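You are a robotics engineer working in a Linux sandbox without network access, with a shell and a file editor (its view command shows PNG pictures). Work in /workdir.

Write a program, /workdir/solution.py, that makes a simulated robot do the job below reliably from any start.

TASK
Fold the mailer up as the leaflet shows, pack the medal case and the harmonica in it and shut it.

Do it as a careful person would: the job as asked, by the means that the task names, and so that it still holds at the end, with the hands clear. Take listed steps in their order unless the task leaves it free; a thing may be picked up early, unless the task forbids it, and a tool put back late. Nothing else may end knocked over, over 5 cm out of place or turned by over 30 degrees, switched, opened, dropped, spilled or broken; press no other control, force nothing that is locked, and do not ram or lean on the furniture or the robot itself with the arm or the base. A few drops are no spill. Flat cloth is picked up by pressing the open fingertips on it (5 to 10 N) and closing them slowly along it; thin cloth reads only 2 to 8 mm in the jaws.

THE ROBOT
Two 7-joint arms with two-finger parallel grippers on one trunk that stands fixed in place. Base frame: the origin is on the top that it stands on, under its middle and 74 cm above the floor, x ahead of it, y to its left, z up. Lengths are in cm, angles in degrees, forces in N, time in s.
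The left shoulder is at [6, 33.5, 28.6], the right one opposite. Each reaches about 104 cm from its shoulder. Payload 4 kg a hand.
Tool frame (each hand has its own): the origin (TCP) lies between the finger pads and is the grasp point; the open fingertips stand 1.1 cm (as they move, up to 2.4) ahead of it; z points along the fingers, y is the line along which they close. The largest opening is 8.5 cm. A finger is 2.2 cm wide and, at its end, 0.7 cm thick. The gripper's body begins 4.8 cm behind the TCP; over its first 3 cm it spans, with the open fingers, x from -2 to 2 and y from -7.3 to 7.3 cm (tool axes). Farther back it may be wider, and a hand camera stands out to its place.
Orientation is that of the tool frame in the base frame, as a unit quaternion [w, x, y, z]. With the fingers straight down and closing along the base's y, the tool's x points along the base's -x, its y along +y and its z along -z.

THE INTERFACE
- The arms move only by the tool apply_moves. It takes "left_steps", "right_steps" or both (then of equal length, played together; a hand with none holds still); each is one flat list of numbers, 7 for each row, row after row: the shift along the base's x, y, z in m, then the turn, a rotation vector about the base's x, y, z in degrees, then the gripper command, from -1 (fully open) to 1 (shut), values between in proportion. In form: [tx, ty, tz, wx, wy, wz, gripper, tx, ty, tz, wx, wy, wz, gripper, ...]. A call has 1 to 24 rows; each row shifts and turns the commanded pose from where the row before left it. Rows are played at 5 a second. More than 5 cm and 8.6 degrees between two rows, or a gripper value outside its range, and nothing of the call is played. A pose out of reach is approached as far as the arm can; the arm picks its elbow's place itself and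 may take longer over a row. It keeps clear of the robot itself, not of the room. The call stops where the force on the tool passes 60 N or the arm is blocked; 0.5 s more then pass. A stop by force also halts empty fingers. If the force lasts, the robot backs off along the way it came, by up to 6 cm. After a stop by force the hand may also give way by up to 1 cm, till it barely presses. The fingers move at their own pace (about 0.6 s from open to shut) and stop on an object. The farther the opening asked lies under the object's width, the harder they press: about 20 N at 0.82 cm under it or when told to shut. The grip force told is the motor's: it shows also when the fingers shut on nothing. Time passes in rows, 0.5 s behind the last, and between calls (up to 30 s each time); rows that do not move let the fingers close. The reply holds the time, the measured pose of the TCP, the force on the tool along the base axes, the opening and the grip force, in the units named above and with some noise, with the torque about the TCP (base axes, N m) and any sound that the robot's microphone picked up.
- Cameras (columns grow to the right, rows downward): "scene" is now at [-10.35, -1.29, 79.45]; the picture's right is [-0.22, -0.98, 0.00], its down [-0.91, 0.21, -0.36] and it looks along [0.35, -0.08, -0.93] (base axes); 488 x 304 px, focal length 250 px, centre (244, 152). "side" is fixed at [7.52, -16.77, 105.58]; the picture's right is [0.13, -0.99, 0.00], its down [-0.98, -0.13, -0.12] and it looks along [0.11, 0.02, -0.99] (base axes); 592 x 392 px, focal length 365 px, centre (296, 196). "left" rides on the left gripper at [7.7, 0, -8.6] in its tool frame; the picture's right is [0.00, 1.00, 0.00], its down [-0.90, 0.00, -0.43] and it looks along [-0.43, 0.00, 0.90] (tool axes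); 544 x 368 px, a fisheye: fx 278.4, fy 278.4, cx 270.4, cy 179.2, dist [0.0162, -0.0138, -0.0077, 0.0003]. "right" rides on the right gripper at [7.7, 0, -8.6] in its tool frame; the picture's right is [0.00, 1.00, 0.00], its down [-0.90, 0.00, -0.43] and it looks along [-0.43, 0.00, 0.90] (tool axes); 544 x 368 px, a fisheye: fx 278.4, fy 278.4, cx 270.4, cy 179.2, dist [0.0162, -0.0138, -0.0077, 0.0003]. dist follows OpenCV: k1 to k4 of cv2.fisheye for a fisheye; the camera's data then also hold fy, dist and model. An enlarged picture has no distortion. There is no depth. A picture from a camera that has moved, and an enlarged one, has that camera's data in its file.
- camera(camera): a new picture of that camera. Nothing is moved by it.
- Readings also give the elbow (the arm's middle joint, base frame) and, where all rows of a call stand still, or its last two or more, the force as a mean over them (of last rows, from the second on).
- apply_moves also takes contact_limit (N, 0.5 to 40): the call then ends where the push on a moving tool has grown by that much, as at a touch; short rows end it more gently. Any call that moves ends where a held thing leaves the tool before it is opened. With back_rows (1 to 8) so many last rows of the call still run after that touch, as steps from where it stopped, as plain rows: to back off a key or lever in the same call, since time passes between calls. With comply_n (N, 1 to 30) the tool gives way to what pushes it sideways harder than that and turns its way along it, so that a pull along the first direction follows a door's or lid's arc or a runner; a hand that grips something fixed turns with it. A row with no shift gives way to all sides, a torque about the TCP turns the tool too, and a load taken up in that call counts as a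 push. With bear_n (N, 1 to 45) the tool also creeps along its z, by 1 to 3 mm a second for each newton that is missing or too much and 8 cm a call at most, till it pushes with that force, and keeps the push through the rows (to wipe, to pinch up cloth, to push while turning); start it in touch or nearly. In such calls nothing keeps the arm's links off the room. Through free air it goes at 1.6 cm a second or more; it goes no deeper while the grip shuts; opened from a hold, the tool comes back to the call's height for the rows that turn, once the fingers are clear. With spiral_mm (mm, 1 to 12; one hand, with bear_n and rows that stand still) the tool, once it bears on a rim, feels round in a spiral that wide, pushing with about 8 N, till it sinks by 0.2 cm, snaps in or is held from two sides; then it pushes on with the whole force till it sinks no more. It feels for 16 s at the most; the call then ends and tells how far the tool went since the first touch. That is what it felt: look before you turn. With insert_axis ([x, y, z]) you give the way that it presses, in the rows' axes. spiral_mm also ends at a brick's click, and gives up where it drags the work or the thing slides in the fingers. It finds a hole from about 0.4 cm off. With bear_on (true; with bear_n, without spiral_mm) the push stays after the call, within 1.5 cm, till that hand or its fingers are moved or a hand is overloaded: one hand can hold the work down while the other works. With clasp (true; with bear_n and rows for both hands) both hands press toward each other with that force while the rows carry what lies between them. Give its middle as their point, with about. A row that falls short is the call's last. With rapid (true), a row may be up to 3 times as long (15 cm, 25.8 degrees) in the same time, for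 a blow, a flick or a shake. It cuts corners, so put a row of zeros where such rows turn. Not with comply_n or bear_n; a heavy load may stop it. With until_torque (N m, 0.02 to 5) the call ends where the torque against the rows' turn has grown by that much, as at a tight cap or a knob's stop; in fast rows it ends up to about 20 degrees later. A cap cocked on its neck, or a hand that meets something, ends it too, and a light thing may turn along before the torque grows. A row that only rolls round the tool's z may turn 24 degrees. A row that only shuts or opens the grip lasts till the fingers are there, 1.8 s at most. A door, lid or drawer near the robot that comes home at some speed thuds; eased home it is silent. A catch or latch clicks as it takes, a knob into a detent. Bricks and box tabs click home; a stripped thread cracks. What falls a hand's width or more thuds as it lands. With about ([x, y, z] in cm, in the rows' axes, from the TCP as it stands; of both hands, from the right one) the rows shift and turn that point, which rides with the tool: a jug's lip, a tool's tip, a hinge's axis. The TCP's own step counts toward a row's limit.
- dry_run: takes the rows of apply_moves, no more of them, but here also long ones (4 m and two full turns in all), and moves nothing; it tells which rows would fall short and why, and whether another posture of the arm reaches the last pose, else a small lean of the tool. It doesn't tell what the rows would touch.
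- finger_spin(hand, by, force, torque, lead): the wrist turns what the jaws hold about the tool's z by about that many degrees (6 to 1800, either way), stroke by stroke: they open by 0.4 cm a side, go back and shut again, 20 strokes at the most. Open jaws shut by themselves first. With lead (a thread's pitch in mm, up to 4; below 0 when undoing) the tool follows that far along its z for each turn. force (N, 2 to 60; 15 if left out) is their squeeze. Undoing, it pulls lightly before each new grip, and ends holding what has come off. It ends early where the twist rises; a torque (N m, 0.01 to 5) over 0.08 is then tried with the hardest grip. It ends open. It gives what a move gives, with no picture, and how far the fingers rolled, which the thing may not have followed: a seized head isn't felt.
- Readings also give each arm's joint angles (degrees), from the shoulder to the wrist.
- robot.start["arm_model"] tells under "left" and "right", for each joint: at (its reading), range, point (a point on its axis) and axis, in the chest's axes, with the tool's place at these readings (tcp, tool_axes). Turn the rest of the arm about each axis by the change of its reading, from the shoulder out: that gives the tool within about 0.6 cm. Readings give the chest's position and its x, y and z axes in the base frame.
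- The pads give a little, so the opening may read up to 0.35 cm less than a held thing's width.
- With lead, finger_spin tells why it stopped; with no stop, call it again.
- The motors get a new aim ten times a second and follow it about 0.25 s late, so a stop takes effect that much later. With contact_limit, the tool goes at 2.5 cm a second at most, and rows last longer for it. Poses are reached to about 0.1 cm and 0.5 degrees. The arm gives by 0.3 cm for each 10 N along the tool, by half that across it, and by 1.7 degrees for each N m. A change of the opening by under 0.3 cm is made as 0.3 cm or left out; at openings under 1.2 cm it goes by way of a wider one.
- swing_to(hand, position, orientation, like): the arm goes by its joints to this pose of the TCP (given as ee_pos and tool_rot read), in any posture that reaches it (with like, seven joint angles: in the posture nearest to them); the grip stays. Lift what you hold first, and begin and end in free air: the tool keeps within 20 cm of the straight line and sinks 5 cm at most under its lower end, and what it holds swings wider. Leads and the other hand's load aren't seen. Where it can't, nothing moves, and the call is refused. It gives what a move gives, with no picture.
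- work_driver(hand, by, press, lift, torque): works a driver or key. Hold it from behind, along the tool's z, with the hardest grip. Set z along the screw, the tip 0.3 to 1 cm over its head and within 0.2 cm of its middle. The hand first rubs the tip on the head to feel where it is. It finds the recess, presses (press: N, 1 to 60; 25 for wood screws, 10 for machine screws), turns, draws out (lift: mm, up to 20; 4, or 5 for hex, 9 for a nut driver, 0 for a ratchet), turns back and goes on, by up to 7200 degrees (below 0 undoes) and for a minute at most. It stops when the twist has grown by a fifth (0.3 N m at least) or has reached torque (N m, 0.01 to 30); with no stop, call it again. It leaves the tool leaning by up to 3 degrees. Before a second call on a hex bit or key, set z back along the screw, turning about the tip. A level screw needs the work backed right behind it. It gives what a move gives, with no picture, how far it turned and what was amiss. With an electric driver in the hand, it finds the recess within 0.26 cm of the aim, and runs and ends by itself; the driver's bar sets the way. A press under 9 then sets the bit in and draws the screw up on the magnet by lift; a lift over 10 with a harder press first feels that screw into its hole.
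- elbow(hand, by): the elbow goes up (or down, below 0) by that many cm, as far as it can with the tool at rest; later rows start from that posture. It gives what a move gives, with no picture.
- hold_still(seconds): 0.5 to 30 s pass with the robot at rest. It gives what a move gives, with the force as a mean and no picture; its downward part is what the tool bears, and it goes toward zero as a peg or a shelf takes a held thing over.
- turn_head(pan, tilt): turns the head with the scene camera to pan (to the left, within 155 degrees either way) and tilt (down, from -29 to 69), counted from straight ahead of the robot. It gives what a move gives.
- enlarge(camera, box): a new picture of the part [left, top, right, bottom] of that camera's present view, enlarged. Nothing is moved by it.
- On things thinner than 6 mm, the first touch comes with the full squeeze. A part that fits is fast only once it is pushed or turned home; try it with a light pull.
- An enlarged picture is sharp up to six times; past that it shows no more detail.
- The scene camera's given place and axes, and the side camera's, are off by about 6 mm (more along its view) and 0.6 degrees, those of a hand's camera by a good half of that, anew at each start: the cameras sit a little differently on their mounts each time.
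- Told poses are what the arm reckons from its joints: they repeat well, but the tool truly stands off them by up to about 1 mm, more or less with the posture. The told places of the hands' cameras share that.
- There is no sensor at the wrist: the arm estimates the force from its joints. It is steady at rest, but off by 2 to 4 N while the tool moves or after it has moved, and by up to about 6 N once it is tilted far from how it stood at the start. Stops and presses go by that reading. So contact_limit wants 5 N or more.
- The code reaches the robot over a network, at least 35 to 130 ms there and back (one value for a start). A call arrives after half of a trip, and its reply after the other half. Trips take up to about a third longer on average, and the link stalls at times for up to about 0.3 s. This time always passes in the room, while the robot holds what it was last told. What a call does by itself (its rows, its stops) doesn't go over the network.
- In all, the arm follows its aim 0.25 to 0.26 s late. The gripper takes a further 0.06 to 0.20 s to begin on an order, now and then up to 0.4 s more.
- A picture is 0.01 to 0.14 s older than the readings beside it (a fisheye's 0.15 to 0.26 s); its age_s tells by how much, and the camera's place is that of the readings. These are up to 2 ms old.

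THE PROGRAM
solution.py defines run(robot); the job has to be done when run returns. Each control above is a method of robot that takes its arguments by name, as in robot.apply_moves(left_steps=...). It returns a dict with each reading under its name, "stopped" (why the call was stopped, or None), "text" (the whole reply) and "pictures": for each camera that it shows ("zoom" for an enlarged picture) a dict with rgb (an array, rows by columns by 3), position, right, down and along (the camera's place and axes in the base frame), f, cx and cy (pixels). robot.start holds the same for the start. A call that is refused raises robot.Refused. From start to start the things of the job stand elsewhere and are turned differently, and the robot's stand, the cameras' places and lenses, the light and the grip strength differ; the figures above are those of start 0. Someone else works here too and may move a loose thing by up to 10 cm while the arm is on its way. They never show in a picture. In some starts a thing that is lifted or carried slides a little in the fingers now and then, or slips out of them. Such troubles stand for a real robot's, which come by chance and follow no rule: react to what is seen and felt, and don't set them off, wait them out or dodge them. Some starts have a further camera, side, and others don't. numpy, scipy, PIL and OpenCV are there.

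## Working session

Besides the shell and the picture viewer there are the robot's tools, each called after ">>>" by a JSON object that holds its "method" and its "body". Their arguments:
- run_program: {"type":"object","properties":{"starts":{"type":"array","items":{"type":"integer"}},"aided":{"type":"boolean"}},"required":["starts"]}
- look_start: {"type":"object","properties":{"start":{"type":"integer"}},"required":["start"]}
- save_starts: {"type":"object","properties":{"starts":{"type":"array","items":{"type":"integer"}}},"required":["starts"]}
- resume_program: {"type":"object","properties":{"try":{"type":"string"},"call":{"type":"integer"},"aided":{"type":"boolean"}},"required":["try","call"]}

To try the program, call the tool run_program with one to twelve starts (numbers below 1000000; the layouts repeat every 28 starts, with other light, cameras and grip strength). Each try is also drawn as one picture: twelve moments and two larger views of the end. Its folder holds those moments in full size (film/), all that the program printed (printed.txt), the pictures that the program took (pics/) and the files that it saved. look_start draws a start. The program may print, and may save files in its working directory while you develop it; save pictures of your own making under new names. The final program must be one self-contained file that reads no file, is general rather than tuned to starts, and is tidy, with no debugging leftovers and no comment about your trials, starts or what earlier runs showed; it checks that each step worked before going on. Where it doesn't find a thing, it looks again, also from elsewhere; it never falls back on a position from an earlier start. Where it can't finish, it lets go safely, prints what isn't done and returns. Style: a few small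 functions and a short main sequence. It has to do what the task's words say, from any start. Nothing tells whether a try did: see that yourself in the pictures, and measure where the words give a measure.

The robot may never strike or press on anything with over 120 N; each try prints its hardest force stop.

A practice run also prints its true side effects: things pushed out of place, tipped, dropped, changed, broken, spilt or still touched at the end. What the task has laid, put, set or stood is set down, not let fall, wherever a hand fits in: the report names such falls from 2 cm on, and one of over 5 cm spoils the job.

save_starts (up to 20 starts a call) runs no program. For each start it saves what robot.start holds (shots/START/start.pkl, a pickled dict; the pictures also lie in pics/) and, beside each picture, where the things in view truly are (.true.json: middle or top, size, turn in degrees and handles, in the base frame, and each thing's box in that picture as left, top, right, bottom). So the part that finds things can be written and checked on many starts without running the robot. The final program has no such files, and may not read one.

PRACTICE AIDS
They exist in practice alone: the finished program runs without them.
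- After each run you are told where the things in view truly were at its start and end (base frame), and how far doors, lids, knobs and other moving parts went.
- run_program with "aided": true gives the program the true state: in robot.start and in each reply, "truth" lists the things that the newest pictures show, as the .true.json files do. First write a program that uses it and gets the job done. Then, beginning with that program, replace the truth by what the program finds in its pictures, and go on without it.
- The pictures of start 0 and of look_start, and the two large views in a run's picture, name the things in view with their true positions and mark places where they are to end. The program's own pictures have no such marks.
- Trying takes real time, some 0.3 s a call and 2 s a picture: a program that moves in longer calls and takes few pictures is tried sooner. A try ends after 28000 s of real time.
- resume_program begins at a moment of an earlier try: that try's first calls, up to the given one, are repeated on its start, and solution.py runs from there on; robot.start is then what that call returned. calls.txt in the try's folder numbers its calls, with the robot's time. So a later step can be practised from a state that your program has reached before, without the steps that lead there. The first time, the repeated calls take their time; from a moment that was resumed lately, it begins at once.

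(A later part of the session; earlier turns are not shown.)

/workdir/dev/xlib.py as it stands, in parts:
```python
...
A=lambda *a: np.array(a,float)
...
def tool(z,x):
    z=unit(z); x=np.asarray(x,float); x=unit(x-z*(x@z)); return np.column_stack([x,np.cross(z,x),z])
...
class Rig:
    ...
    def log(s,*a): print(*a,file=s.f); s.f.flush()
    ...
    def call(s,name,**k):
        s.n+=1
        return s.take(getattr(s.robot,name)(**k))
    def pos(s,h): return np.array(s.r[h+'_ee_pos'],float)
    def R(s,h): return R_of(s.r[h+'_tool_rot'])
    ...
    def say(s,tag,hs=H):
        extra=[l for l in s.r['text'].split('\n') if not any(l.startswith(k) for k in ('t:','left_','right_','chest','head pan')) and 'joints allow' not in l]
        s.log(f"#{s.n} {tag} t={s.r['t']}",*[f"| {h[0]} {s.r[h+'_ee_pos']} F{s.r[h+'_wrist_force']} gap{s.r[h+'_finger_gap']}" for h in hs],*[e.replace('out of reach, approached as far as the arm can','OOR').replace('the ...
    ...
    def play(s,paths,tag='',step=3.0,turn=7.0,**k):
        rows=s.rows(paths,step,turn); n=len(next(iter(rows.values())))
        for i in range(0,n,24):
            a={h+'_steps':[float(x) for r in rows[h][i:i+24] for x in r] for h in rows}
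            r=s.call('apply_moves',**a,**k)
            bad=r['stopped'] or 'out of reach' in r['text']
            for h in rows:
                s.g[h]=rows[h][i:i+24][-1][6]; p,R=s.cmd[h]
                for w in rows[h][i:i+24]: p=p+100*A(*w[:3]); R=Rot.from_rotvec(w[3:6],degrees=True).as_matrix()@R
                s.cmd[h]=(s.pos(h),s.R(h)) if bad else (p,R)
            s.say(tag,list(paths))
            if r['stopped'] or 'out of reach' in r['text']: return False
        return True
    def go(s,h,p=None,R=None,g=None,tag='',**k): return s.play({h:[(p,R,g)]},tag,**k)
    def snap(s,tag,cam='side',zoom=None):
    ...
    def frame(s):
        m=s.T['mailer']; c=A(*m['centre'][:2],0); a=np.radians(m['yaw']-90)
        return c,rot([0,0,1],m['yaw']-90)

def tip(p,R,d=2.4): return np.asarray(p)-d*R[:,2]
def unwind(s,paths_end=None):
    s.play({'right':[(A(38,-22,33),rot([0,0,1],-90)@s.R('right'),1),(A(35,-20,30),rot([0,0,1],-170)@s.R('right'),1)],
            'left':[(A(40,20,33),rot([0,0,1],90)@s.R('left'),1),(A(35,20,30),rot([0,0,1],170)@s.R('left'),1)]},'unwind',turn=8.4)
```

>>> {"method": "run_program", "body": {"starts": [0], "aided": true}}

```text
start 0: the program ran to its end; ended at 23 s after 22 calls; force stops 0; side effects: kb box is still touched; picture: runs/007_start0/film.png
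truly, at the start (base frame, cm): mailer middle [17.3, 1.6, 0.2], turned 104.0 degrees; medal case middle [20.3, -32.7, 1.0], turned -5.0 degrees; mailer inside top [17.0, 1.5, 0.3], turned 104.0 degrees; harmonica middle [0.8, 17.5, 1.0], turned 19.0 degrees; mailer front wall middle [25.8, 3.8, 0.2], turned to 0.0 degrees (shut 90.0, open 0.0); mailer right front ear middle [22.9, 14.9, 0.2], turned to -0.0 degrees (shut 90.0, open 0.0); mailer left front ear middle [28.6, -7.3, 0.2], turned to -0.0 degrees (shut 90.0, open 0.0); mailer right outer wall middle [14.2, 13.7, 0.2], turned to -0.0 degrees (shut 90.0, open 0.0); mailer right wall top middle [13.3, 17.1, 0.2], turned to 0.0 degrees (shut 90.0, open 0.0); mailer left inner wall middle [22.2, -17.2, 0.2], turned to 0.0 degrees (shut 90.0, open 0.0); mailer right inner wall middle [12.5, 20.4, 0.2], turned to 0.0 degrees (shut 90.0, open 0.0); mailer left wall top middle [21.3, -13.8, 0.2], turned to 0.0 degrees (shut 90.0, open 0.0); mailer left outer wall middle [20.5, -10.5, 0.2], turned to -0.0 degrees (shut 90.0, open 0.0)
truly, at the end (base frame, cm): mailer middle [17.0, 1.5, 0.2], turned 105.0 degrees; medal case middle [20.3, -32.7, 1.0], turned -5.0 degrees; mailer inside top [16.6, 1.4, 0.3], turned 105.0 degrees; harmonica middle [0.8, 17.5, 1.0], turned 19.0 degrees; mailer left outer wall middle [20.3, -10.5, 0.2], turned to 0.0 degrees (shut 90.0, open 0.0); mailer back wall middle [8.5, -0.8, 0.2], turned to 0.0 degrees (shut 90.0, open 0.0); mailer left back ear middle [11.7, -11.8, 0.2], turned to 0.0 degrees (shut 90.0, open 0.0); mailer front wall middle [25.5, 3.8, 0.2], turned to 0.0 degrees (shut 90.0, open 0.0); mailer left wall top middle [21.2, -13.9, 0.2], turned to -0.0 degrees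 (shut 90.0, open 0.0); mailer left front ear middle [28.4, -7.3, 0.2], turned to 0.0 degrees (shut 90.0, open 0.0); mailer right front ear middle [22.4, 14.9, 0.2], turned to 0.0 degrees (shut 90.0, open 0.0); mailer left inner wall middle [22.1, -17.2, 0.2], turned to -0.0 degrees (shut 90.0, open 0.0); mailer lid middle [0.2, -3.0, 0.2], turned to -0.0 degrees (shut 90.0, open 0.0); mailer right outer wall middle [13.7, 13.6, 0.2], turned to -0.0 degrees (shut 90.0, open 0.0); mailer left lid wing middle [2.9, -13.2, 0.2], turned to 0.0 degrees (shut 90.0, open 0.0); mailer right back ear middle [5.6, 10.4, 0.2], turned to 0.0 degrees (shut 90.0, open 0.0)
truly, parts that move: mailer front wall turns from 90 (shut) to 0 (open) degrees: 0 at the start, 0 to 0 on the way, 0 at the end; mailer right front ear turns from 90 (shut) to 0 (open) degrees: -0 at the start, -0 to -0 on the way, 0 at the end; mailer left front ear turns from 90 (shut) to 0 (open) degrees: -0 at the start, -0 to -0 on the way, 0 at the end; mailer right outer wall turns from 90 (shut) to 0 (open) degrees: -0 at the start, -0 to -0 on the way, -0 at the end; mailer right wall top turns from 90 (shut) to 0 (open) degrees: 0 at the start, 0 to 0 on the way, -0 at the end; mailer left inner wall turns from 90 (shut) to 0 (open) degrees: 0 at the start, 0 to 0 on the way, -0 at the end; mailer right inner wall turns from 90 (shut) to 0 (open) degrees: 0 at the start, 0 to 0 on the way, 0 at the end; mailer left wall top turns from 90 (shut) to 0 (open) degrees: 0 at the start, 0 to 0 on the way, -0 at the end
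```

```bash
cd /workdir; dev/lg | cut -c1-200; dev/mont -w 500 -c 3
```

```text
#1 unwind t=4.8 | r [35.0, -20.04, 29.9] F[-0.1, 0.7, 0.4] gap0.0 | l [34.97, 20.01, 29.97] F[0.5, -0.5, -1.4] gap0.0
#2 app t=8.0 | r [17.34, -3.51, 3.77] F[-1.0, -0.5, -2.0] gap0.0 | l [29.22, 9.7, 3.33] F[0.8, 0.6, 1.0] gap0.0
#3 touch t=9.6 | r [17.46, -3.47, 2.66] F[1.1, 2.3, -0.4] gap0.0 stopped in row 1 (right hand): touch's line, as far along as the tool got
#4 more t=10.4 | r [17.46, -3.47, 2.64] F[0.3, 0.7, 9.6] gap0.0
#5 touch t=11.8 | l [29.26, 9.73, 2.4] F[3.1, -0.7, 1.8] gap0.0 stopped in row 1 (left hand): touch's line, as far along as the tool got
#6 up t=12.6 | l [29.25, 9.72, 2.49] F[2.8, 0.7, 0.9] gap0.0
#7 in13.1 t=13.4 | l [28.76, 9.63, 2.47] F[1.3, -0.1, -0.6] gap0.0
#8 in12.9 t=14.3 | l [28.56, 9.58, 2.49] F[2.6, 0.0, 0.4] gap0.0
#9 in12.8 t=15.1 | l [28.43, 9.49, 2.47] F[1.9, -1.1, 1.0] gap0.0
#10 in12.7 t=15.9 | l [28.32, 9.54, 2.46] F[1.4, 0.0, 0.0] gap0.0
#11 SNAP pushed ([17.0, 1.5, 0.2], 105.0, 0) 
#12 arc5 t=17.1 | l [28.34, 9.52, 2.99] F[0.9, -1.1, -1.4] gap0.0
#13 SNAP arc5 ([17.0, 1.5, 0.2], 105.0, 0) 
#14 arc10 t=18.2 | l [28.21, 9.47, 3.53] F[1.2, -0.7, -0.6] gap0.0
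#15 SNAP arc10 ([17.0, 1.5, 0.2], 105.0, 0) 
#16 arc20 t=19.8 | l [27.94, 9.35, 4.56] F[0.2, 0.1, 0.2] gap0.0
#17 SNAP arc20 ([17.0, 1.5, 0.2], 105.0, 0) 
#18 arc30 t=21.3 | l [27.56, 9.27, 5.58] F[2.2, 0.1, 0.7] gap0.0
#19 SNAP arc30 ([17.0, 1.5, 0.2], 105.0, 0) 
#20 SNAP  ([17.0, 1.5, 0.2], 105.0, 0) 
#21 away t=22.8 | l [35.31, 11.28, 5.54] F[0.7, 0.2, 0.1] gap0.0
#22 SNAP released ([17.0, 1.5, 0.2], 105.0, 0) 
/workdir/runs/007_start0 7
```

```bash
cd /workdir/dev; cat > e2.py <<'EOF'
def run(robot):
    s=Rig(robot); c,M=s.frame(); W=lambda *p: c+M@A(*p); X,Y,Z=M.T
    unwind(s)
    Rr=tool(-Z,X)
    Rl=tool(-Z,X)
    y=3
    s.play({'right':[(tip(W(-4,-1,10),Rr),Rr,-1),(tip(W(-4,-1,1.2),Rr,1.1),Rr,-1)],'left':[(tip(W(13.6,y,10),Rl),Rl,1),(tip(W(13.6,y,1),Rl),Rl,1)]},'app')
    s.go('right',tip(W(-4,-1,-1),Rr,1.1),tag='touch',contact_limit=8)
    s.go('right',s.cmd['right'][0]-0.5*Z,tag='more')
    s.go('left',tip(W(13.6,y,-1),Rl),tag='touch',contact_limit=5)
    z0=s.pos('left')[2]-2.4
    s.go('left',tip(W(13.6,y,z0+0.02),Rl),tag='up')
    for x in (13.1,12.9,12.8,12.7):
        s.go('left',tip(W(x,y,z0+0.02),Rl),tag=f'in{x}')
    s.snap('pushed')
    for a in (5,10,20,30):
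        r=np.radians(a)
        s.go('left',tip(W(5.65+5.9*np.cos(r)+1.1,y,z0+0.02+6.2*np.sin(r)),Rl),tag=f'arc{a}',step=0.3)
        s.snap(f'arc{a}')
    s.snap('','right')
    s.go('left',s.cmd['left'][0]+8*X,tag='away'); s.snap('released')
EOF
./mk e2
```

```text
(no output)
```

>>> {"method": "run_program", "body": {"starts": [0], "aided": true}}

```text
start 0: the program ran to its end; ended at 24 s after 22 calls; force stops 0; side effects: kb box is still touched; picture: runs/008_start0/film.png
truly, at the start (base frame, cm): mailer middle [17.3, 1.6, 0.2], turned 104.0 degrees; medal case middle [20.3, -32.7, 1.0], turned -5.0 degrees; mailer inside top [17.0, 1.5, 0.3], turned 104.0 degrees; harmonica middle [0.8, 17.5, 1.0], turned 19.0 degrees; mailer front wall middle [25.8, 3.8, 0.2], turned to 0.0 degrees (shut 90.0, open 0.0); mailer right front ear middle [22.9, 14.9, 0.2], turned to -0.0 degrees (shut 90.0, open 0.0); mailer left front ear middle [28.6, -7.3, 0.2], turned to -0.0 degrees (shut 90.0, open 0.0); mailer right outer wall middle [14.2, 13.7, 0.2], turned to -0.0 degrees (shut 90.0, open 0.0); mailer right wall top middle [13.3, 17.1, 0.2], turned to 0.0 degrees (shut 90.0, open 0.0); mailer left inner wall middle [22.2, -17.2, 0.2], turned to 0.0 degrees (shut 90.0, open 0.0); mailer right inner wall middle [12.5, 20.4, 0.2], turned to 0.0 degrees (shut 90.0, open 0.0); mailer left wall top middle [21.3, -13.8, 0.2], turned to 0.0 degrees (shut 90.0, open 0.0); mailer left outer wall middle [20.5, -10.5, 0.2], turned to -0.0 degrees (shut 90.0, open 0.0)
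truly, at the end (base frame, cm): mailer middle [17.0, 1.5, 0.2], turned 105.0 degrees; medal case middle [20.3, -32.7, 1.0], turned -5.0 degrees; mailer inside top [16.6, 1.4, 0.3], turned 105.0 degrees; harmonica middle [0.8, 17.5, 1.0], turned 19.0 degrees; mailer back wall middle [8.5, -0.7, 0.2], turned to 0.0 degrees (shut 90.0, open 0.0); mailer left back ear middle [11.6, -11.8, 0.2], turned to 0.0 degrees (shut 90.0, open 0.0); mailer left outer wall middle [20.2, -10.5, 0.2], turned to 0.0 degrees (shut 90.0, open 0.0); mailer front wall middle [25.5, 3.8, 0.2], turned to 0.0 degrees (shut 90.0, open 0.0); mailer right back ear middle [5.7, 10.4, 0.2], turned to 0.0 degrees (shut 90.0, open 0.0); mailer right outer wall middle [13.8, 13.6, 0.2], turned to 0.0 degrees (shut 90.0, open 0.0); mailer lid middle [0.1, -2.9, 0.2], turned to -0.0 degrees (shut 90.0, open 0.0); mailer right front ear middle [22.4, 14.9, 0.2], turned to 0.0 degrees (shut 90.0, open 0.0); mailer left wall top middle [21.1, -13.9, 0.2], turned to -0.0 degrees (shut 90.0, open 0.0); mailer left front ear middle [28.3, -7.3, 0.2], turned to 0.0 degrees (shut 90.0, open 0.0); mailer left lid wing middle [2.8, -13.1, 0.2], turned to 0.0 degrees (shut 90.0, open 0.0); mailer right wall top middle [12.9, 17.0, 0.2], turned to -0.0 degrees (shut 90.0, open 0.0)
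truly, parts that move: mailer front wall turns from 90 (shut) to 0 (open) degrees: 0 at the start, 0 to 0 on the way, 0 at the end; mailer right front ear turns from 90 (shut) to 0 (open) degrees: -0 at the start, -0 to -0 on the way, 0 at the end; mailer left front ear turns from 90 (shut) to 0 (open) degrees: -0 at the start, -0 to -0 on the way, 0 at the end; mailer right outer wall turns from 90 (shut) to 0 (open) degrees: -0 at the start, -0 to -0 on the way, 0 at the end; mailer right wall top turns from 90 (shut) to 0 (open) degrees: 0 at the start, 0 to 0 on the way, -0 at the end; mailer left inner wall turns from 90 (shut) to 0 (open) degrees: 0 at the start, 0 to 0 on the way, 0 at the end; mailer right inner wall turns from 90 (shut) to 0 (open) degrees: 0 at the start, 0 to 0 on the way, 0 at the end; mailer left wall top turns from 90 (shut) to 0 (open) degrees: 0 at the start, 0 to 0 on the way, -0 at the end
```

```bash
cd /workdir; dev/lg | cut -c1-200; dev/mont -w 500 -c 3
```

```text
#1 unwind t=4.8 | r [34.94, -20.0, 29.95] F[-0.6, 0.4, -0.4] gap0.0 | l [34.99, 20.02, 29.97] F[0.7, -0.1, -1.6] gap0.0
#2 app t=9.4 | r [13.75, -0.26, 2.23] F[-1.9, 3.3, -1.4] gap8.51 | l [29.68, 7.77, 3.31] F[1.0, 0.5, -0.6] gap0.0
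#3 touch t=10.7 | r [13.75, -0.38, 1.33] F[1.5, 0.8, -0.4] gap8.51 stopped in row 1 (right hand): touch's line, as far along as the tool got
#4 more t=11.5 | r [13.75, -0.34, 1.29] F[0.3, -3.2, 11.5] gap8.56
#5 touch t=12.9 | l [29.73, 7.78, 2.4] F[0.9, 0.4, 0.1] gap0.0 stopped in row 1 (left hand): touch's line, as far along as the tool got
#6 up t=13.8 | l [29.73, 7.78, 2.4] F[1.0, 0.4, -0.3] gap0.0
#7 in13.1 t=14.6 | l [29.27, 7.68, 2.36] F[2.1, 0.0, -1.3] gap0.0
#8 in12.9 t=15.4 | l [29.04, 7.6, 2.38] F[2.5, 1.9, 0.6] gap0.0
#9 in12.8 t=16.2 | l [28.97, 7.67, 2.39] F[1.4, 1.9, 2.0] gap0.0
#10 in12.7 t=17.0 | l [28.83, 7.59, 2.4] F[1.1, -0.8, -0.6] gap0.0
#11 SNAP pushed ([17.0, 1.5, 0.2], 105.0, 0) 
#12 arc5 t=18.2 | l [28.72, 7.61, 2.91] F[0.3, -0.9, -0.1] gap0.0
#13 SNAP arc5 ([17.0, 1.5, 0.2], 105.0, 0) 
#14 arc10 t=19.3 | l [28.69, 7.52, 3.54] F[1.6, -0.4, -0.6] gap0.0
#15 SNAP arc10 ([17.0, 1.5, 0.2], 105.0, 0) 
#16 arc20 t=20.9 | l [28.5, 7.44, 4.54] F[1.8, 0.7, -1.1] gap0.0
#17 SNAP arc20 ([17.0, 1.5, 0.2], 105.0, 0) 
#18 arc30 t=22.4 | l [28.0, 7.35, 5.48] F[1.6, 0.7, -0.9] gap0.0
#19 SNAP arc30 ([17.0, 1.5, 0.2], 105.0, 0) 
#20 SNAP  ([17.0, 1.5, 0.2], 105.0, 0) 
#21 away t=23.9 | l [35.82, 9.3, 5.43] F[-0.7, 0.0, 1.0] gap0.0
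#22 SNAP released ([17.0, 1.5, 0.2], 105.0, 0) 
/workdir/runs/008_start0 7
```

```bash
cd /workdir; python3 -c "
import pickle
for r in pickle.load(open('runs/008_start0/rec.pkl','rb')):
    print(r['tag'],r['r']['right_ee_pos'],r['r']['right_wrist_force'],r['r']['right_ft_torque'],r['r']['right_finger_gap'],r['T']['mailer front wall']['now'])
"; dev/mont -w 700 011 020
```

```text
pushed [13.76, -0.34, 1.33] [1.1, 3.7, 0.2] [-0.64, 0.13, 0.2] 8.51 -0.0
arc5 [13.75, -0.34, 1.33] [1.4, 4.3, 0.1] [-0.68, 0.13, 0.22] 8.51 0.0
arc10 [13.75, -0.34, 1.33] [1.3, 4.4, 0.2] [-0.68, 0.14, 0.22] 8.51 0.0
arc20 [13.75, -0.34, 1.33] [1.4, 4.2, 0.2] [-0.64, 0.14, 0.23] 8.51 0.0
arc30 [13.75, -0.34, 1.33] [1.3, 4.4, 0.3] [-0.67, 0.13, 0.21] 8.51 0.0
 [13.75, -0.34, 1.33] [1.3, 4.4, 0.3] [-0.67, 0.13, 0.21] 8.51 0.0
released [13.75, -0.34, 1.33] [1.0, 4.2, 0.2] [-0.66, 0.13, 0.2] 8.51 0.0
/workdir/runs/008_start0 1
```

View /workdir/v/a.png

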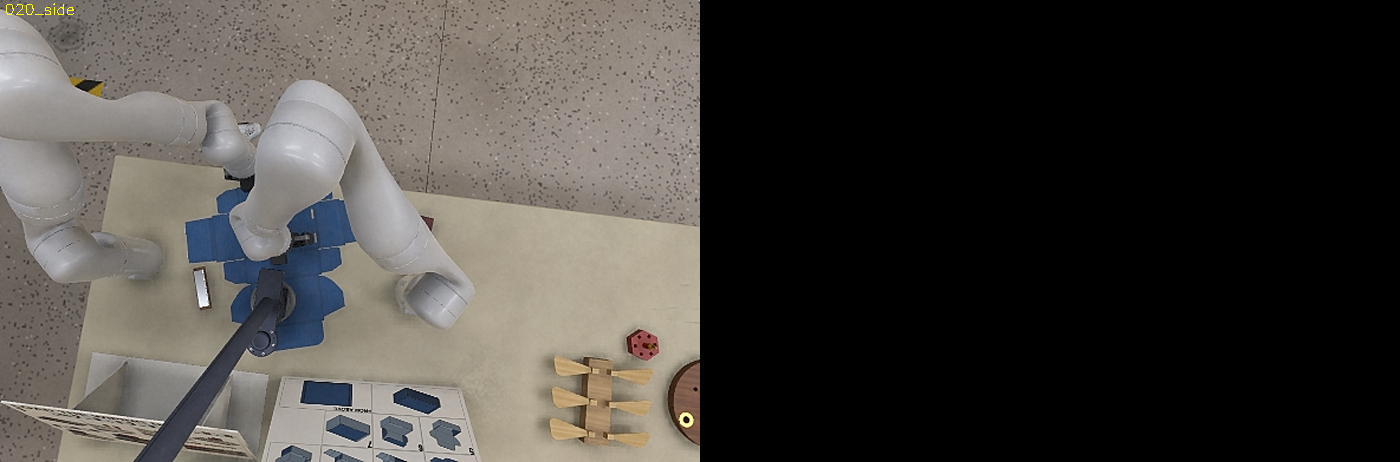

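```bash
cd /workdir/dev; python3 - <<'EOF'
s=open('xlib.py').read()
s=s.replace("s.say(tag,list(paths))","s.say(tag)\n            for h in H:\n                if h not in rows or 'bear_n' in k: s.cmd[h]=(s.pos(h),s.R(h)) if 'bear_n' in k else s.cmd[h]")
open('xlib.py','w').write(s)
s=open('e2.py').read()
s=s.replace("""    s.go('right',tip(W(-4,-1,-1),Rr,1.1),tag='touch',contact_limit=8)
    s.go('right',s.cmd['right'][0]-0.5*Z,tag='more')
""","""    s.play({'right':[(None,None,None)]*5},'bear',bear_n=15,bear_on=True)
""")
open('e2.py','w').write(s)
EOF
./mk e2
```

```text
(no output)
```

>>> {"method": "run_program", "body": {"starts": [0], "aided": true}}

```text
start 0: the program ran to its end; ended at 23 s after 21 calls; force stops 0; side effects: kb box is still touched; picture: runs/009_start0/film.png
truly, at the start (base frame, cm): mailer middle [17.3, 1.6, 0.2], turned 104.0 degrees; medal case middle [20.3, -32.7, 1.0], turned -5.0 degrees; mailer inside top [17.0, 1.5, 0.3], turned 104.0 degrees; harmonica middle [0.8, 17.5, 1.0], turned 19.0 degrees; mailer front wall middle [25.8, 3.8, 0.2], turned to 0.0 degrees (shut 90.0, open 0.0); mailer right front ear middle [22.9, 14.9, 0.2], turned to -0.0 degrees (shut 90.0, open 0.0); mailer left front ear middle [28.6, -7.3, 0.2], turned to -0.0 degrees (shut 90.0, open 0.0); mailer right outer wall middle [14.2, 13.7, 0.2], turned to -0.0 degrees (shut 90.0, open 0.0); mailer right wall top middle [13.3, 17.1, 0.2], turned to 0.0 degrees (shut 90.0, open 0.0); mailer left inner wall middle [22.2, -17.2, 0.2], turned to 0.0 degrees (shut 90.0, open 0.0); mailer right inner wall middle [12.5, 20.4, 0.2], turned to 0.0 degrees (shut 90.0, open 0.0); mailer left wall top middle [21.3, -13.8, 0.2],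 turned to 0.0 degrees (shut 90.0, open 0.0); mailer left outer wall middle [20.5, -10.5, 0.2], turned to -0.0 degrees (shut 90.0, open 0.0)
truly, at the end (base frame, cm): mailer middle [17.2, 1.7, 0.2], turned 105.0 degrees; medal case middle [20.3, -32.7, 1.0], turned -5.0 degrees; mailer inside top [16.8, 1.6, 0.3], turned 105.0 degrees; harmonica middle [0.8, 17.5, 1.0], turned 19.0 degrees; mailer back wall middle [8.7, -0.6, 0.2], turned to 0.0 degrees (shut 90.0, open 0.0); mailer left back ear middle [11.8, -11.7, 0.2], turned to 0.0 degrees (shut 90.0, open 0.0); mailer left outer wall middle [20.4, -10.4, 0.2], turned to 0.0 degrees (shut 90.0, open 0.0); mailer front wall middle [25.7, 3.9, 0.3], turned to 2.2 degrees (shut 90.0, open 0.0); mailer right back ear middle [5.9, 10.5, 0.2], turned to 0.0 degrees (shut 90.0, open 0.0); mailer lid middle [0.4, -2.8, 0.2], turned to 0.0 degrees (shut 90.0, open 0.0); mailer right outer wall middle [14.0, 13.7, 0.2], turned to 0.0 degrees (shut 90.0, open 0.0); mailer right front ear middle [22.6, 15.0, 0.3], turned to -0.0 degrees (shut 90.0, open 0.0); mailer left wall top middle [21.3, -13.8, 0.2], turned to -0.0 degrees (shut 90.0, open 0.0); mailer left lid wing middle [3.0, -13.0, 0.2], turned to 0.0 degrees (shut 90.0, open 0.0); mailer left front ear middle [28.5, -7.2, 0.3], turned to 0.0 degrees (shut 90.0, open 0.0); mailer right wall top middle [13.1, 17.1, 0.2], turned to -0.0 degrees (shut 90.0, open 0.0)
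truly, parts that move: mailer front wall turns from 90 (shut) to 0 (open) degrees: 0 at the start, 0 to 13.7 on the way, 2.2 at the end; mailer right front ear turns from 90 (shut) to 0 (open) degrees: -0 at the start, -0 to -0 on the way, -0 at the end; mailer left front ear turns from 90 (shut) to 0 (open) degrees: -0 at the start, -0 to -0 on the way, 0 at the end; mailer right outer wall turns from 90 (shut) to 0 (open) degrees: -0 at the start, -0 to -0 on the way, 0 at the end; mailer right wall top turns from 90 (shut) to 0 (open) degrees: 0 at the start, 0 to 0 on the way, -0 at the end; mailer left inner wall turns from 90 (shut) to 0 (open) degrees: 0 at the start, 0 to 0 on the way, 0 at the end; mailer right inner wall turns from 90 (shut) to 0 (open) degrees: 0 at the start, 0 to 0 on the way, 0 at the end; mailer left wall top turns from 90 (shut) to 0 (open) degrees: 0 at the start, 0 to 0 on the way, -0 at the end
```

```bash
cd /workdir; dev/lg | cut -c1-220; dev/mont -w 500 -c 3
```

```text
#1 unwind t=4.8 | l [34.98, 20.01, 29.98] F[0.4, -0.6, -0.8] gap0.0 | r [34.97, -20.04, 29.95] F[-0.1, 0.8, -0.3] gap0.0
#2 app t=8.6 | l [29.69, 7.76, 3.27] F[0.9, 0.3, -0.7] gap0.0 | r [13.63, -0.31, 2.23] F[0.4, 2.0, -1.5] gap8.47
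#3 bear t=10.2 | l [29.7, 7.8, 3.36] F[1.4, -0.6, 0.4] gap0.0 | r [13.61, -0.28, 1.3] F[0.4, -1.7, 14.6] gap8.56
#4 touch t=11.6 | l [29.71, 7.79, 2.4] F[0.8, -0.4, 0.9] gap0.0 | r [13.61, -0.27, 1.3] F[0.5, -1.5, 14.5] gap8.56 stopped in row 1 (left hand): touch's line, as far along as the tool got
#5 up t=12.4 | l [29.8, 7.79, 2.38] F[-0.7, 0.5, 1.4] gap0.0 | r [13.61, -0.27, 1.3] F[0.4, -1.7, 14.6] gap8.56
#6 in13.1 t=13.2 | l [29.33, 7.69, 2.39] F[2.6, -1.7, 0.8] gap0.0 | r [13.61, -0.27, 1.3] F[0.5, -1.5, 14.6] gap8.56
#7 in12.9 t=14.1 | l [29.23, 7.6, 2.38] F[3.9, -0.9, 0.2] gap0.0 | r [13.61, -0.27, 1.3] F[0.5, -1.5, 14.7] gap8.56
#8 in12.8 t=14.9 | l [29.22, 7.6, 2.4] F[6.4, 0.4, 0.2] gap0.0 | r [13.6, -0.27, 1.3] F[0.4, -1.5, 14.6] gap8.56
#9 in12.7 t=15.7 | l [29.18, 7.62, 2.42] F[6.6, 0.2, 0.2] gap0.0 | r [13.59, -0.27, 1.3] F[0.1, -1.4, 14.6] gap8.56
#10 SNAP pushed ([17.3, 1.6, 0.2], 105.0, 0) 
#11 arc5 t=16.9 | l [29.09, 7.67, 2.89] F[8.2, 3.5, -0.2] gap0.0 | r [13.56, -0.27, 1.3] F[-0.4, -1.5, 14.7] gap8.56
#12 SNAP arc5 ([17.3, 1.7, 0.2], 105.0, 0) FW=4
#13 arc10 t=18.0 | l [29.03, 7.68, 3.41] F[5.5, 3.6, -1.5] gap0.0 | r [13.5, -0.28, 1.3] F[-0.6, -1.5, 15.1] gap8.56
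#14 SNAP arc10 ([17.3, 1.7, 0.2], 105.0, 0) FW=8
#15 arc20 t=19.5 | l [28.86, 7.57, 4.48] F[7.0, 2.6, -1.2] gap0.0 | r [13.47, -0.29, 1.33] F[-1.3, -1.9, 15.6] gap8.56
#16 SNAP arc20 ([17.2, 1.7, 0.3], 105.0, 1) BW=2 FW=14
#17 arc30 t=21.1 | l [28.04, 7.35, 5.42] F[0.9, 0.3, -0.7] gap0.0 | r [13.46, -0.28, 1.28] F[-0.6, -2.9, 14.4] gap8.56
#18 SNAP arc30 ([17.2, 1.7, 0.2], 105.0, 0) FW=2
#19 SNAP  ([17.2, 1.7, 0.2], 105.0, 0) FW=2
#20 away t=22.6 | l [35.88, 9.25, 5.5] F[0.3, -1.2, 0.0] gap0.0 | r [13.46, -0.28, 1.28] F[-0.8, -2.8, 14.6] gap8.56
#21 SNAP released ([17.2, 1.7, 0.2], 105.0, 0) FW=2
/workdir/runs/009_start0 7
```

```bash
cd /workdir/dev; cat > e3.py <<'EOF'
def run(robot):
    s=Rig(robot); c,M=s.frame(); W=lambda *p: c+M@A(*p); X,Y,Z=M.T
    unwind(s)
    Rr=tool(-Z,X)
    s.play({'right':[(tip(W(-2,0,10),Rr),Rr,-1),(tip(W(-2,0,1.2),Rr,1.1),Rr,-1)],'left':[(A(50,15,20),None,1),(A(50,10,15),None,1)]},'app')
    s.play({'right':[(None,None,None)]*5},'bear',bear_n=12,bear_on=True)
    s.go('right',s.pos('right')+A(7,0,0),tag='drag',step=0.7,bear_n=12,bear_on=True)
    s.snap('dragged'); c,M=s.frame(); X,Y,Z=M.T
    s.go('right',s.pos('right')+4*Z)
    Rr=tool(-Z,-Y)
    s.play({'right':[(tip(W(-2,0,4),Rr),Rr,1),(tip(W(-2,0,1),Rr),Rr,1)]})
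    s.play({'right':[(None,None,None)]*5},'bear',bear_n=20,bear_on=True)
    def Rl(t): return tool(-Z*np.cos(np.radians(t))-X*np.sin(np.radians(t)),X+Z)
    def at(a,r=4.6,off=0.2):
        q=np.radians(a); d=A(np.cos(q),0,np.sin(q)); n=A(np.sin(q),0,-np.cos(q))
        t=75 if a<=90 else max(75-(a-90)*0.7,35)
        R=Rl(t)
        # upper corner of the tip touches the wall
        p=W(*(A(5.65,0,.15)+r*d+off*n))
        return (tip(p-1.1*R[:,0],R),R,1)
    p,R,_=at(-15)
    s.play({'left':[(p+8*X+6*Z,R,1),(p+8*X,R,1),(p,R,1)]},'under')
    s.snap('under')
    a0=-15
    for top in (45,90,120,150,170):
        s.play({'left':[at(a) for a in np.arange(a0,top+1,5)]},f'fold{top}')
        s.snap(f'at{top}')
        a0=max(top-75,-10)
        s.play({'left':[at(a) for a in np.arange(top,a0-1,-5)]},f'back{top}')
        s.snap(f'rel{top}')
    for k in range(3):
        s.call('hold_still',seconds=10); s.snap('wait')
EOF
./mk e3
```

```text
(no output)
```

>>> {"method": "run_program", "body": {"starts": [0], "aided": true}}

```text
start 0: the program ran to its end; ended at 104 s after 39 calls; force stops 0; side effects: kb box is still touched; kb box front is still touched; picture: runs/010_start0/film.png
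truly, at the start (base frame, cm): mailer middle [17.3, 1.6, 0.2], turned 104.0 degrees; medal case middle [20.3, -32.7, 1.0], turned -5.0 degrees; mailer inside top [17.0, 1.5, 0.3], turned 104.0 degrees; harmonica middle [0.8, 17.5, 1.0], turned 19.0 degrees; mailer front wall middle [25.8, 3.8, 0.2], turned to 0.0 degrees (shut 90.0, open 0.0); mailer right front ear middle [22.9, 14.9, 0.2], turned to -0.0 degrees (shut 90.0, open 0.0); mailer left front ear middle [28.6, -7.3, 0.2], turned to -0.0 degrees (shut 90.0, open 0.0); mailer right outer wall middle [14.2, 13.7, 0.2], turned to -0.0 degrees (shut 90.0, open 0.0); mailer right wall top middle [13.3, 17.1, 0.2], turned to 0.0 degrees (shut 90.0, open 0.0); mailer left inner wall middle [22.2, -17.2, 0.2], turned to 0.0 degrees (shut 90.0, open 0.0); mailer right inner wall middle [12.5, 20.4, 0.2], turned to 0.0 degrees (shut 90.0, open 0.0); mailer left wall top middle [21.3, -13.8, 0.2], turned to 0.0 degrees (shut 90.0, open 0.0); mailer left outer wall middle [20.5, -10.5, 0.2], turned to -0.0 degrees (shut 90.0, open 0.0)
truly, at the end (base frame, cm): mailer middle [21.7, 3.2, 0.2], turned 102.0 degrees; medal case middle [20.3, -32.7, 1.0], turned -5.0 degrees; mailer inside top [21.3, 3.1, 0.3], turned 102.0 degrees; harmonica middle [0.8, 17.5, 1.0], turned 19.0 degrees; mailer front wall middle [25.4, 4.0, 2.6], turned to 127.7 degrees (shut 90.0, open 0.0); mailer back wall middle [13.1, 1.3, 0.2], turned to 0.0 degrees (shut 90.0, open 0.0); mailer left front ear middle [27.8, -7.3, 2.6], turned to -0.5 degrees (shut 90.0, open 0.0); mailer right front ear middle [23.1, 15.2, 2.5], turned to -0.5 degrees (shut 90.0, open 0.0); mailer right outer wall middle [19.1, 15.4, 0.2], turned to 0.1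 degrees (shut 90.0, open 0.0); mailer left outer wall middle [24.3, -9.0, 0.2], turned to 0.0 degrees (shut 90.0, open 0.0); mailer right back ear middle [10.8, 12.6, 0.2], turned to 0.4 degrees (shut 90.0, open 0.0); mailer left back ear middle [15.6, -9.9, 0.2], turned to 0.4 degrees (shut 90.0, open 0.0); mailer right wall top middle [18.4, 18.8, 0.2], turned to -0.0 degrees (shut 90.0, open 0.0); mailer left wall top middle [25.0, -12.5, 0.2], turned to -0.0 degrees (shut 90.0, open 0.0); mailer lid middle [4.6, -0.5, 0.2], turned to -0.0 degrees (shut 90.0, open 0.0); mailer right inner wall middle [17.7, 22.2, 0.2], turned to -0.0 degrees (shut 90.0, open 0.0)
truly, parts that move: mailer front wall turns from 90 (shut) to 0 (open) degrees: 0 at the start, 0 to 128.9 on the way, 127.7 at the end; mailer right front ear turns from 90 (shut) to 0 (open) degrees: -0 at the start, -0.5 to 0.3 on the way, -0.5 at the end; mailer left front ear turns from 90 (shut) to 0 (open) degrees: -0 at the start, -0.5 to 0.5 on the way, -0.5 at the end; mailer right outer wall turns from 90 (shut) to 0 (open) degrees: -0 at the start, -0 to 0.2 on the way, 0.1 at the end; mailer right wall top turns from 90 (shut) to 0 (open) degrees: 0 at the start, 0 to 0 on the way, -0 at the end; mailer left inner wall turns from 90 (shut) to 0 (open) degrees: 0 at the start, 0 to 0 on the way, -0 at the end; mailer right inner wall turns from 90 (shut) to 0 (open) degrees: 0 at the start, 0 to 0 on the way, -0 at the end; mailer left wall top turns from 90 (shut) to 0 (open) degrees: 0 at the start, 0 to 0 on the way, -0 at the end
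```

```bash
cd /workdir; dev/lg | cut -c1-220; dev/mont -w 400 -c 4
```

```text
#1 unwind t=4.8 | l [34.99, 20.02, 29.97] F[0.7, -0.1, -1.6] gap0.0 | r [34.94, -20.0, 29.95] F[-0.6, 0.4, -0.4] gap0.0
#2 app t=8.8 | l [50.01, 9.99, 14.94] F[0.2, 0.7, -0.5] gap0.0 | r [15.27, 1.11, 2.23] F[-0.4, 2.9, -0.4] gap8.51
#3 bear t=10.4 | l [50.01, 10.01, 14.98] F[0.3, 0.7, -0.4] gap0.0 | r [15.3, 1.13, 1.31] F[1.1, -0.1, 13.2] gap8.56
#4 drag t=13.0 | l [50.01, 10.01, 14.98] F[0.2, 0.7, -0.4] gap0.0 | r [22.06, 1.22, 1.15] F[-3.2, 1.4, 4.5] gap8.8
#5 SNAP dragged ([22.9, 2.3, 0.2], 104.0, 0) 
#6  t=14.2 | l [50.01, 10.01, 14.98] F[0.3, 0.7, -0.4] gap0.0 | r [22.27, 1.11, 4.64] F[1.0, 1.8, -0.8] gap8.51
#7  t=17.6 | l [50.01, 10.01, 14.98] F[0.3, 0.7, -0.4] gap0.0 | r [21.23, 1.76, 2.91] F[-0.6, 0.7, -1.4] gap0.0
#8 bear t=19.2 | l [50.01, 10.01, 14.99] F[0.3, 0.7, -0.4] gap0.0 | r [21.27, 1.78, 2.61] F[-1.5, -3.9, 20.4] gap0.0
#9 under t=24.8 | l [42.98, 7.28, 1.69] F[1.8, 0.4, 0.4] gap0.0 | r [21.27, 1.8, 2.61] F[-1.3, -3.7, 20.3] gap0.0
#10 under t=25.6 | l [43.05, 7.25, 1.24] F[2.4, 0.4, 0.5] gap0.0 | r [21.27, 1.8, 2.61] F[-1.1, -3.6, 20.3] gap0.0 left hand OOR: row 1 (row 1: joint 6 at its end (1 is at the shoulder); short by 2.6 cm and 1.0 degrees)
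#11 SNAP under ([22.9, 2.3, 0.2], 104.0, 0) 
#12 fold45 t=29.4 | l [34.29, 5.23, 2.84] F[4.3, 0.8, -6.4] gap0.0 | r [21.27, 1.81, 2.64] F[-1.4, -4.4, 21.2] gap0.0
#13 SNAP at45 ([22.9, 2.3, 0.2], 104.0, 0) FW=42
#14 back45 t=32.5 | l [35.24, 5.46, -1.28] F[2.0, -0.5, 0.9] gap0.0 | r [21.28, 1.82, 2.61] F[-1.5, -3.3, 20.7] gap0.0
#15 SNAP rel45 ([22.9, 2.3, 0.2], 104.0, 0) FW=18
#16 fold90 t=37.5 | l [31.31, 4.46, 4.37] F[5.3, 0.1, -2.4] gap0.0 | r [21.28, 1.83, 2.61] F[-1.5, -3.1, 20.6] gap0.0
#17 SNAP at90 ([22.9, 2.3, 0.2], 104.0, 0) FW=86
#18 back90 t=41.4 | l [35.29, 5.42, 0.72] F[0.9, 0.1, 0.5] gap0.0 | r [21.28, 1.83, 2.61] F[-1.5, -3.0, 20.7] gap0.0
#19 SNAP rel90 ([22.9, 2.3, 0.2], 104.0, 0) FW=42
#20 fold120 t=46.6 | l [28.97, 3.89, 4.81] F[4.1, 2.3, 0.0] gap0.0 | r [21.26, 1.82, 2.61] F[-1.4, -2.9, 20.8] gap0.0
#21 SNAP at120 ([22.9, 2.3, 0.2], 104.0, 0) FW=117
#22 back120 t=50.5 | l [34.2, 5.16, 2.84] F[1.7, 0.5, 0.3] gap0.0 | r [21.26, 1.83, 2.61] F[-1.3, -2.9, 20.6] gap0.0
#23 SNAP rel120 ([22.9, 2.3, 0.2], 104.0, 0) FW=59
#24 fold150 t=56.1 | l [27.77, 3.47, 5.02] F[5.1, -1.0, 1.0] gap0.0 | r [21.26, 1.84, 2.61] F[-1.4, -2.9, 20.6] gap0.0
#25 fold150 t=59.2 | l [27.41, 3.36, 5.88] F[17.6, 0.3, 3.7] gap0.0 | r [20.99, 2.02, 2.61] F[-7.4, 0.4, 19.5] gap0.0 left hand OOR: row 12 (row 12: joint 6, 7 at its end (1 is at the shoulder); short by 0.0 cm and 7.0 d
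#26 SNAP at150 ([22.6, 2.4, 0.2], 104.0, 0) FW=125
#27 back150 t=60.2 | l [27.39, 3.36, 5.89] F[18.1, 0.0, 3.3] gap0.0 | r [20.99, 2.02, 2.61] F[-7.6, 0.4, 19.3] gap0.0 left hand OOR: row 1 (row 1: joint 6, 7 at its end (1 is at the shoulder); short by 0.2 cm and 6.0 deg
#28 SNAP rel150 ([22.6, 2.4, 0.2], 104.0, 0) FW=125
#29 fold170 t=65.8 | l [28.98, 3.86, 4.49] F[5.3, -0.2, -0.4] gap0.0 | r [21.09, 2.0, 2.61] F[-4.4, -1.2, 19.9] gap0.0
#30 fold170 t=70.9 | l [26.84, 2.23, 5.62] F[22.6, -28.9, 0.8] gap0.0 | r [20.52, 3.65, 2.64] F[-14.8, 25.2, 19.6] gap0.0 left hand OOR: row 22 (row 22: joint 6, 7 at its end (1 is at the shoulder); short by 0.0 cm and 7
#31 SNAP at170 ([21.8, 3.1, 0.2], 102.0, 0) FW=128
#32 back170 t=71.8 | l [26.82, 2.22, 5.62] F[23.5, -29.2, 2.0] gap0.0 | r [20.52, 3.65, 2.64] F[-14.8, 25.1, 19.4] gap0.0 left hand OOR: row 1 (row 1: joint 6, 7 at its end (1 is at the shoulder); short by 0.3 cm and 6.0
#33 SNAP rel170 ([21.8, 3.1, 0.2], 102.0, 0) FW=128
#35 SNAP wait ([21.7, 3.1, 0.2], 102.0, 0) FW=128
#37 SNAP wait ([21.7, 3.2, 0.2], 102.0, 0) FW=128
#39 SNAP wait ([21.7, 3.2, 0.2], 102.0, 0) FW=128
/workdir/runs/010_start0 15
```

```bash
cd /workdir/dev; cat > e4.py <<'EOF'
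def run(robot):
    s=Rig(robot); c,M=s.frame(); W=lambda *p: c+M@A(*p); X,Y,Z=M.T
    unwind(s)
    Rr=tool(-Z,X)
    s.play({'right':[(tip(W(-2,0,10),Rr),Rr,-1),(tip(W(-2,0,1.2),Rr,1.1),Rr,-1)],'left':[(A(50,15,20),None,1),(A(50,10,15),None,1)]},'app')
    s.play({'right':[(None,None,None)]*5},'bear',bear_n=12,bear_on=True)
    s.go('right',s.pos('right')+A(7,0,0),tag='drag',step=0.7,bear_n=12,bear_on=True)
    s.snap('dragged'); c,M=s.frame(); X,Y,Z=M.T
    s.go('right',s.pos('right')+4*Z)
    Rr=tool(-Z,-Y)
    s.play({'right':[(tip(W(-2,0,4),Rr),Rr,1),(tip(W(-2,0,1),Rr),Rr,1)]})
    s.play({'right':[(None,None,None)]*5},'bear',bear_n=20,bear_on=True)
    def Rl(t): return tool(-Z*np.cos(np.radians(t))-X*np.sin(np.radians(t)),X+Z)
    def at(a,t=60,r=4.6,off=0.2):
        q=np.radians(a); d=A(np.cos(q),0,np.sin(q)); n=A(np.sin(q),0,-np.cos(q))
        R=Rl(t)
        p=W(*(A(5.65,0,.15)+r*d+off*n))
        sg=1 if a<t+90 else -1
        k=[p-1.1*R[:,0]*np.sign(R[:,0]@(M@n)*-1)][0]
        return (tip(k,R),R,1)
    p,R,_=at(-10,r=5.5)
    s.play({'left':[(p+4*X+6*Z,R,1),(p+4*X,R,1),(p,R,1)]},'under')
    a0=-10
    for k,wait in enumerate((0,25,0,0)):
        s.play({'left':[at(a,r=5.5) for a in np.arange(a0,91,10)]},f'fold')
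        if wait: s.call('hold_still',seconds=wait)
        s.snap(f'at90')
        a0=20
        s.play({'left':[at(a,r=5.5) for a in np.arange(90,a0-1,-10)]},f'back')
        s.snap(f'rel90')
    s.call('hold_still',seconds=25); s.snap('waited')
    s.go('right',s.pos('right')+4*Z)
    Rr=tool(-Z,X)
    s.play({'right':[(tip(W(0,-17,6),Rr),Rr,-1),(tip(W(0,-17,1.2),Rr,1.1),Rr,-1)]})
    s.play({'right':[(None,None,None)]*5},'bear',bear_n=20,bear_on=True)
    s.snap('held')
    s.go('left',*at(20,20,r=7))
    a0=30
    for top in (120,140,160,175):
        s.play({'left':[at(a,20,r=5.2) for a in np.arange(a0,top+1,5)]},f'fold{top}')
        s.snap(f'at{top}')
        a0=50
        s.play({'left':[at(a,20,r=5.2) for a in np.arange(top,a0-1,-10)]},f'back{top}')
        s.snap(f'rel{top}')
    for k in range(2):
        s.call('hold_still',seconds=25); s.snap('wait')
    s.log(s.r['text'])
EOF
./mk e4
```

```text
(no output)
```

>>> {"method": "run_program", "body": {"starts": [0], "aided": true}}

```text
start 0: the program ran to its end; ended at 166 s after 54 calls; force stops 0; side effects: kb box left side is still touched; kb box left inner is still touched; picture: runs/011_start0/film.png
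truly, at the start (base frame, cm): mailer middle [17.3, 1.6, 0.2], turned 104.0 degrees; medal case middle [20.3, -32.7, 1.0], turned -5.0 degrees; mailer inside top [17.0, 1.5, 0.3], turned 104.0 degrees; harmonica middle [0.8, 17.5, 1.0], turned 19.0 degrees; mailer front wall middle [25.8, 3.8, 0.2], turned to 0.0 degrees (shut 90.0, open 0.0); mailer right front ear middle [22.9, 14.9, 0.2], turned to -0.0 degrees (shut 90.0, open 0.0); mailer left front ear middle [28.6, -7.3, 0.2], turned to -0.0 degrees (shut 90.0, open 0.0); mailer right outer wall middle [14.2, 13.7, 0.2], turned to -0.0 degrees (shut 90.0, open 0.0); mailer right wall top middle [13.3, 17.1, 0.2], turned to 0.0 degrees (shut 90.0, open 0.0); mailer left inner wall middle [22.2, -17.2, 0.2], turned to 0.0 degrees (shut 90.0, open 0.0); mailer right inner wall middle [12.5, 20.4, 0.2], turned to 0.0 degrees (shut 90.0, open 0.0); mailer left wall top middle [21.3, -13.8, 0.2], turned to 0.0 degrees (shut 90.0, open 0.0); mailer left outer wall middle [20.5, -10.5, 0.2], turned to -0.0 degrees (shut 90.0, open 0.0)
truly, at the end (base frame, cm): mailer middle [22.9, 2.4, 0.2], turned 104.0 degrees; medal case middle [20.3, -32.7, 1.0], turned -5.0 degrees; mailer inside top [22.5, 2.3, 0.3], turned 104.0 degrees; harmonica middle [0.8, 17.5, 1.0], turned 19.0 degrees; mailer left wall top middle [26.8, -13.1, 0.2], turned to 0.2 degrees (shut 90.0, open 0.0); mailer left inner wall middle [27.7, -16.4, 0.2], turned to -0.2 degrees (shut 90.0, open 0.0); mailer left outer wall middle [26.0, -9.7, 0.2], turned to -0.0 degrees (shut 90.0, open 0.0); mailer front wall middle [31.4, 4.6, 0.2], turned to 1.1 degrees (shut 90.0, open 0.0); mailer left back ear middle [17.3, -10.8, 0.2], turned to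 0.3 degrees (shut 90.0, open 0.0); mailer left front ear middle [34.1, -6.6, 0.2], turned to 0.3 degrees (shut 90.0, open 0.0); mailer right front ear middle [28.5, 15.7, 0.2], turned to 0.4 degrees (shut 90.0, open 0.0); mailer right outer wall middle [19.9, 14.5, 0.2], turned to 0.0 degrees (shut 90.0, open 0.0); mailer left lid wing middle [8.5, -12.1, 0.2], turned to 0.2 degrees (shut 90.0, open 0.0); mailer back wall middle [14.4, 0.3, 0.2], turned to 0.0 degrees (shut 90.0, open 0.0); mailer right wall top middle [19.0, 17.9, 0.2], turned to 0.0 degrees (shut 90.0, open 0.0); mailer right inner wall middle [18.2, 21.2, 0.2], turned to -0.0 degrees (shut 90.0, open 0.0)
truly, parts that move: mailer front wall turns from 90 (shut) to 0 (open) degrees: 0 at the start, 0 to 1.3 on the way, 1.1 at the end; mailer right front ear turns from 90 (shut) to 0 (open) degrees: -0 at the start, -0 to 0.4 on the way, 0.4 at the end; mailer left front ear turns from 90 (shut) to 0 (open) degrees: -0 at the start, -0 to 0.4 on the way, 0.3 at the end; mailer right outer wall turns from 90 (shut) to 0 (open) degrees: -0 at the start, -0 to -0 on the way, 0 at the end; mailer right wall top turns from 90 (shut) to 0 (open) degrees: 0 at the start, 0 to 0 on the way, 0 at the end; mailer left inner wall turns from 90 (shut) to 0 (open) degrees: 0 at the start, -0.2 to 0 on the way, -0.2 at the end; mailer right inner wall turns from 90 (shut) to 0 (open) degrees: 0 at the start, 0 to 0 on the way, -0 at the end; mailer left wall top turns from 90 (shut) to 0 (open) degrees: 0 at the start, 0 to 0.2 on the way, 0.2 at the end
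```

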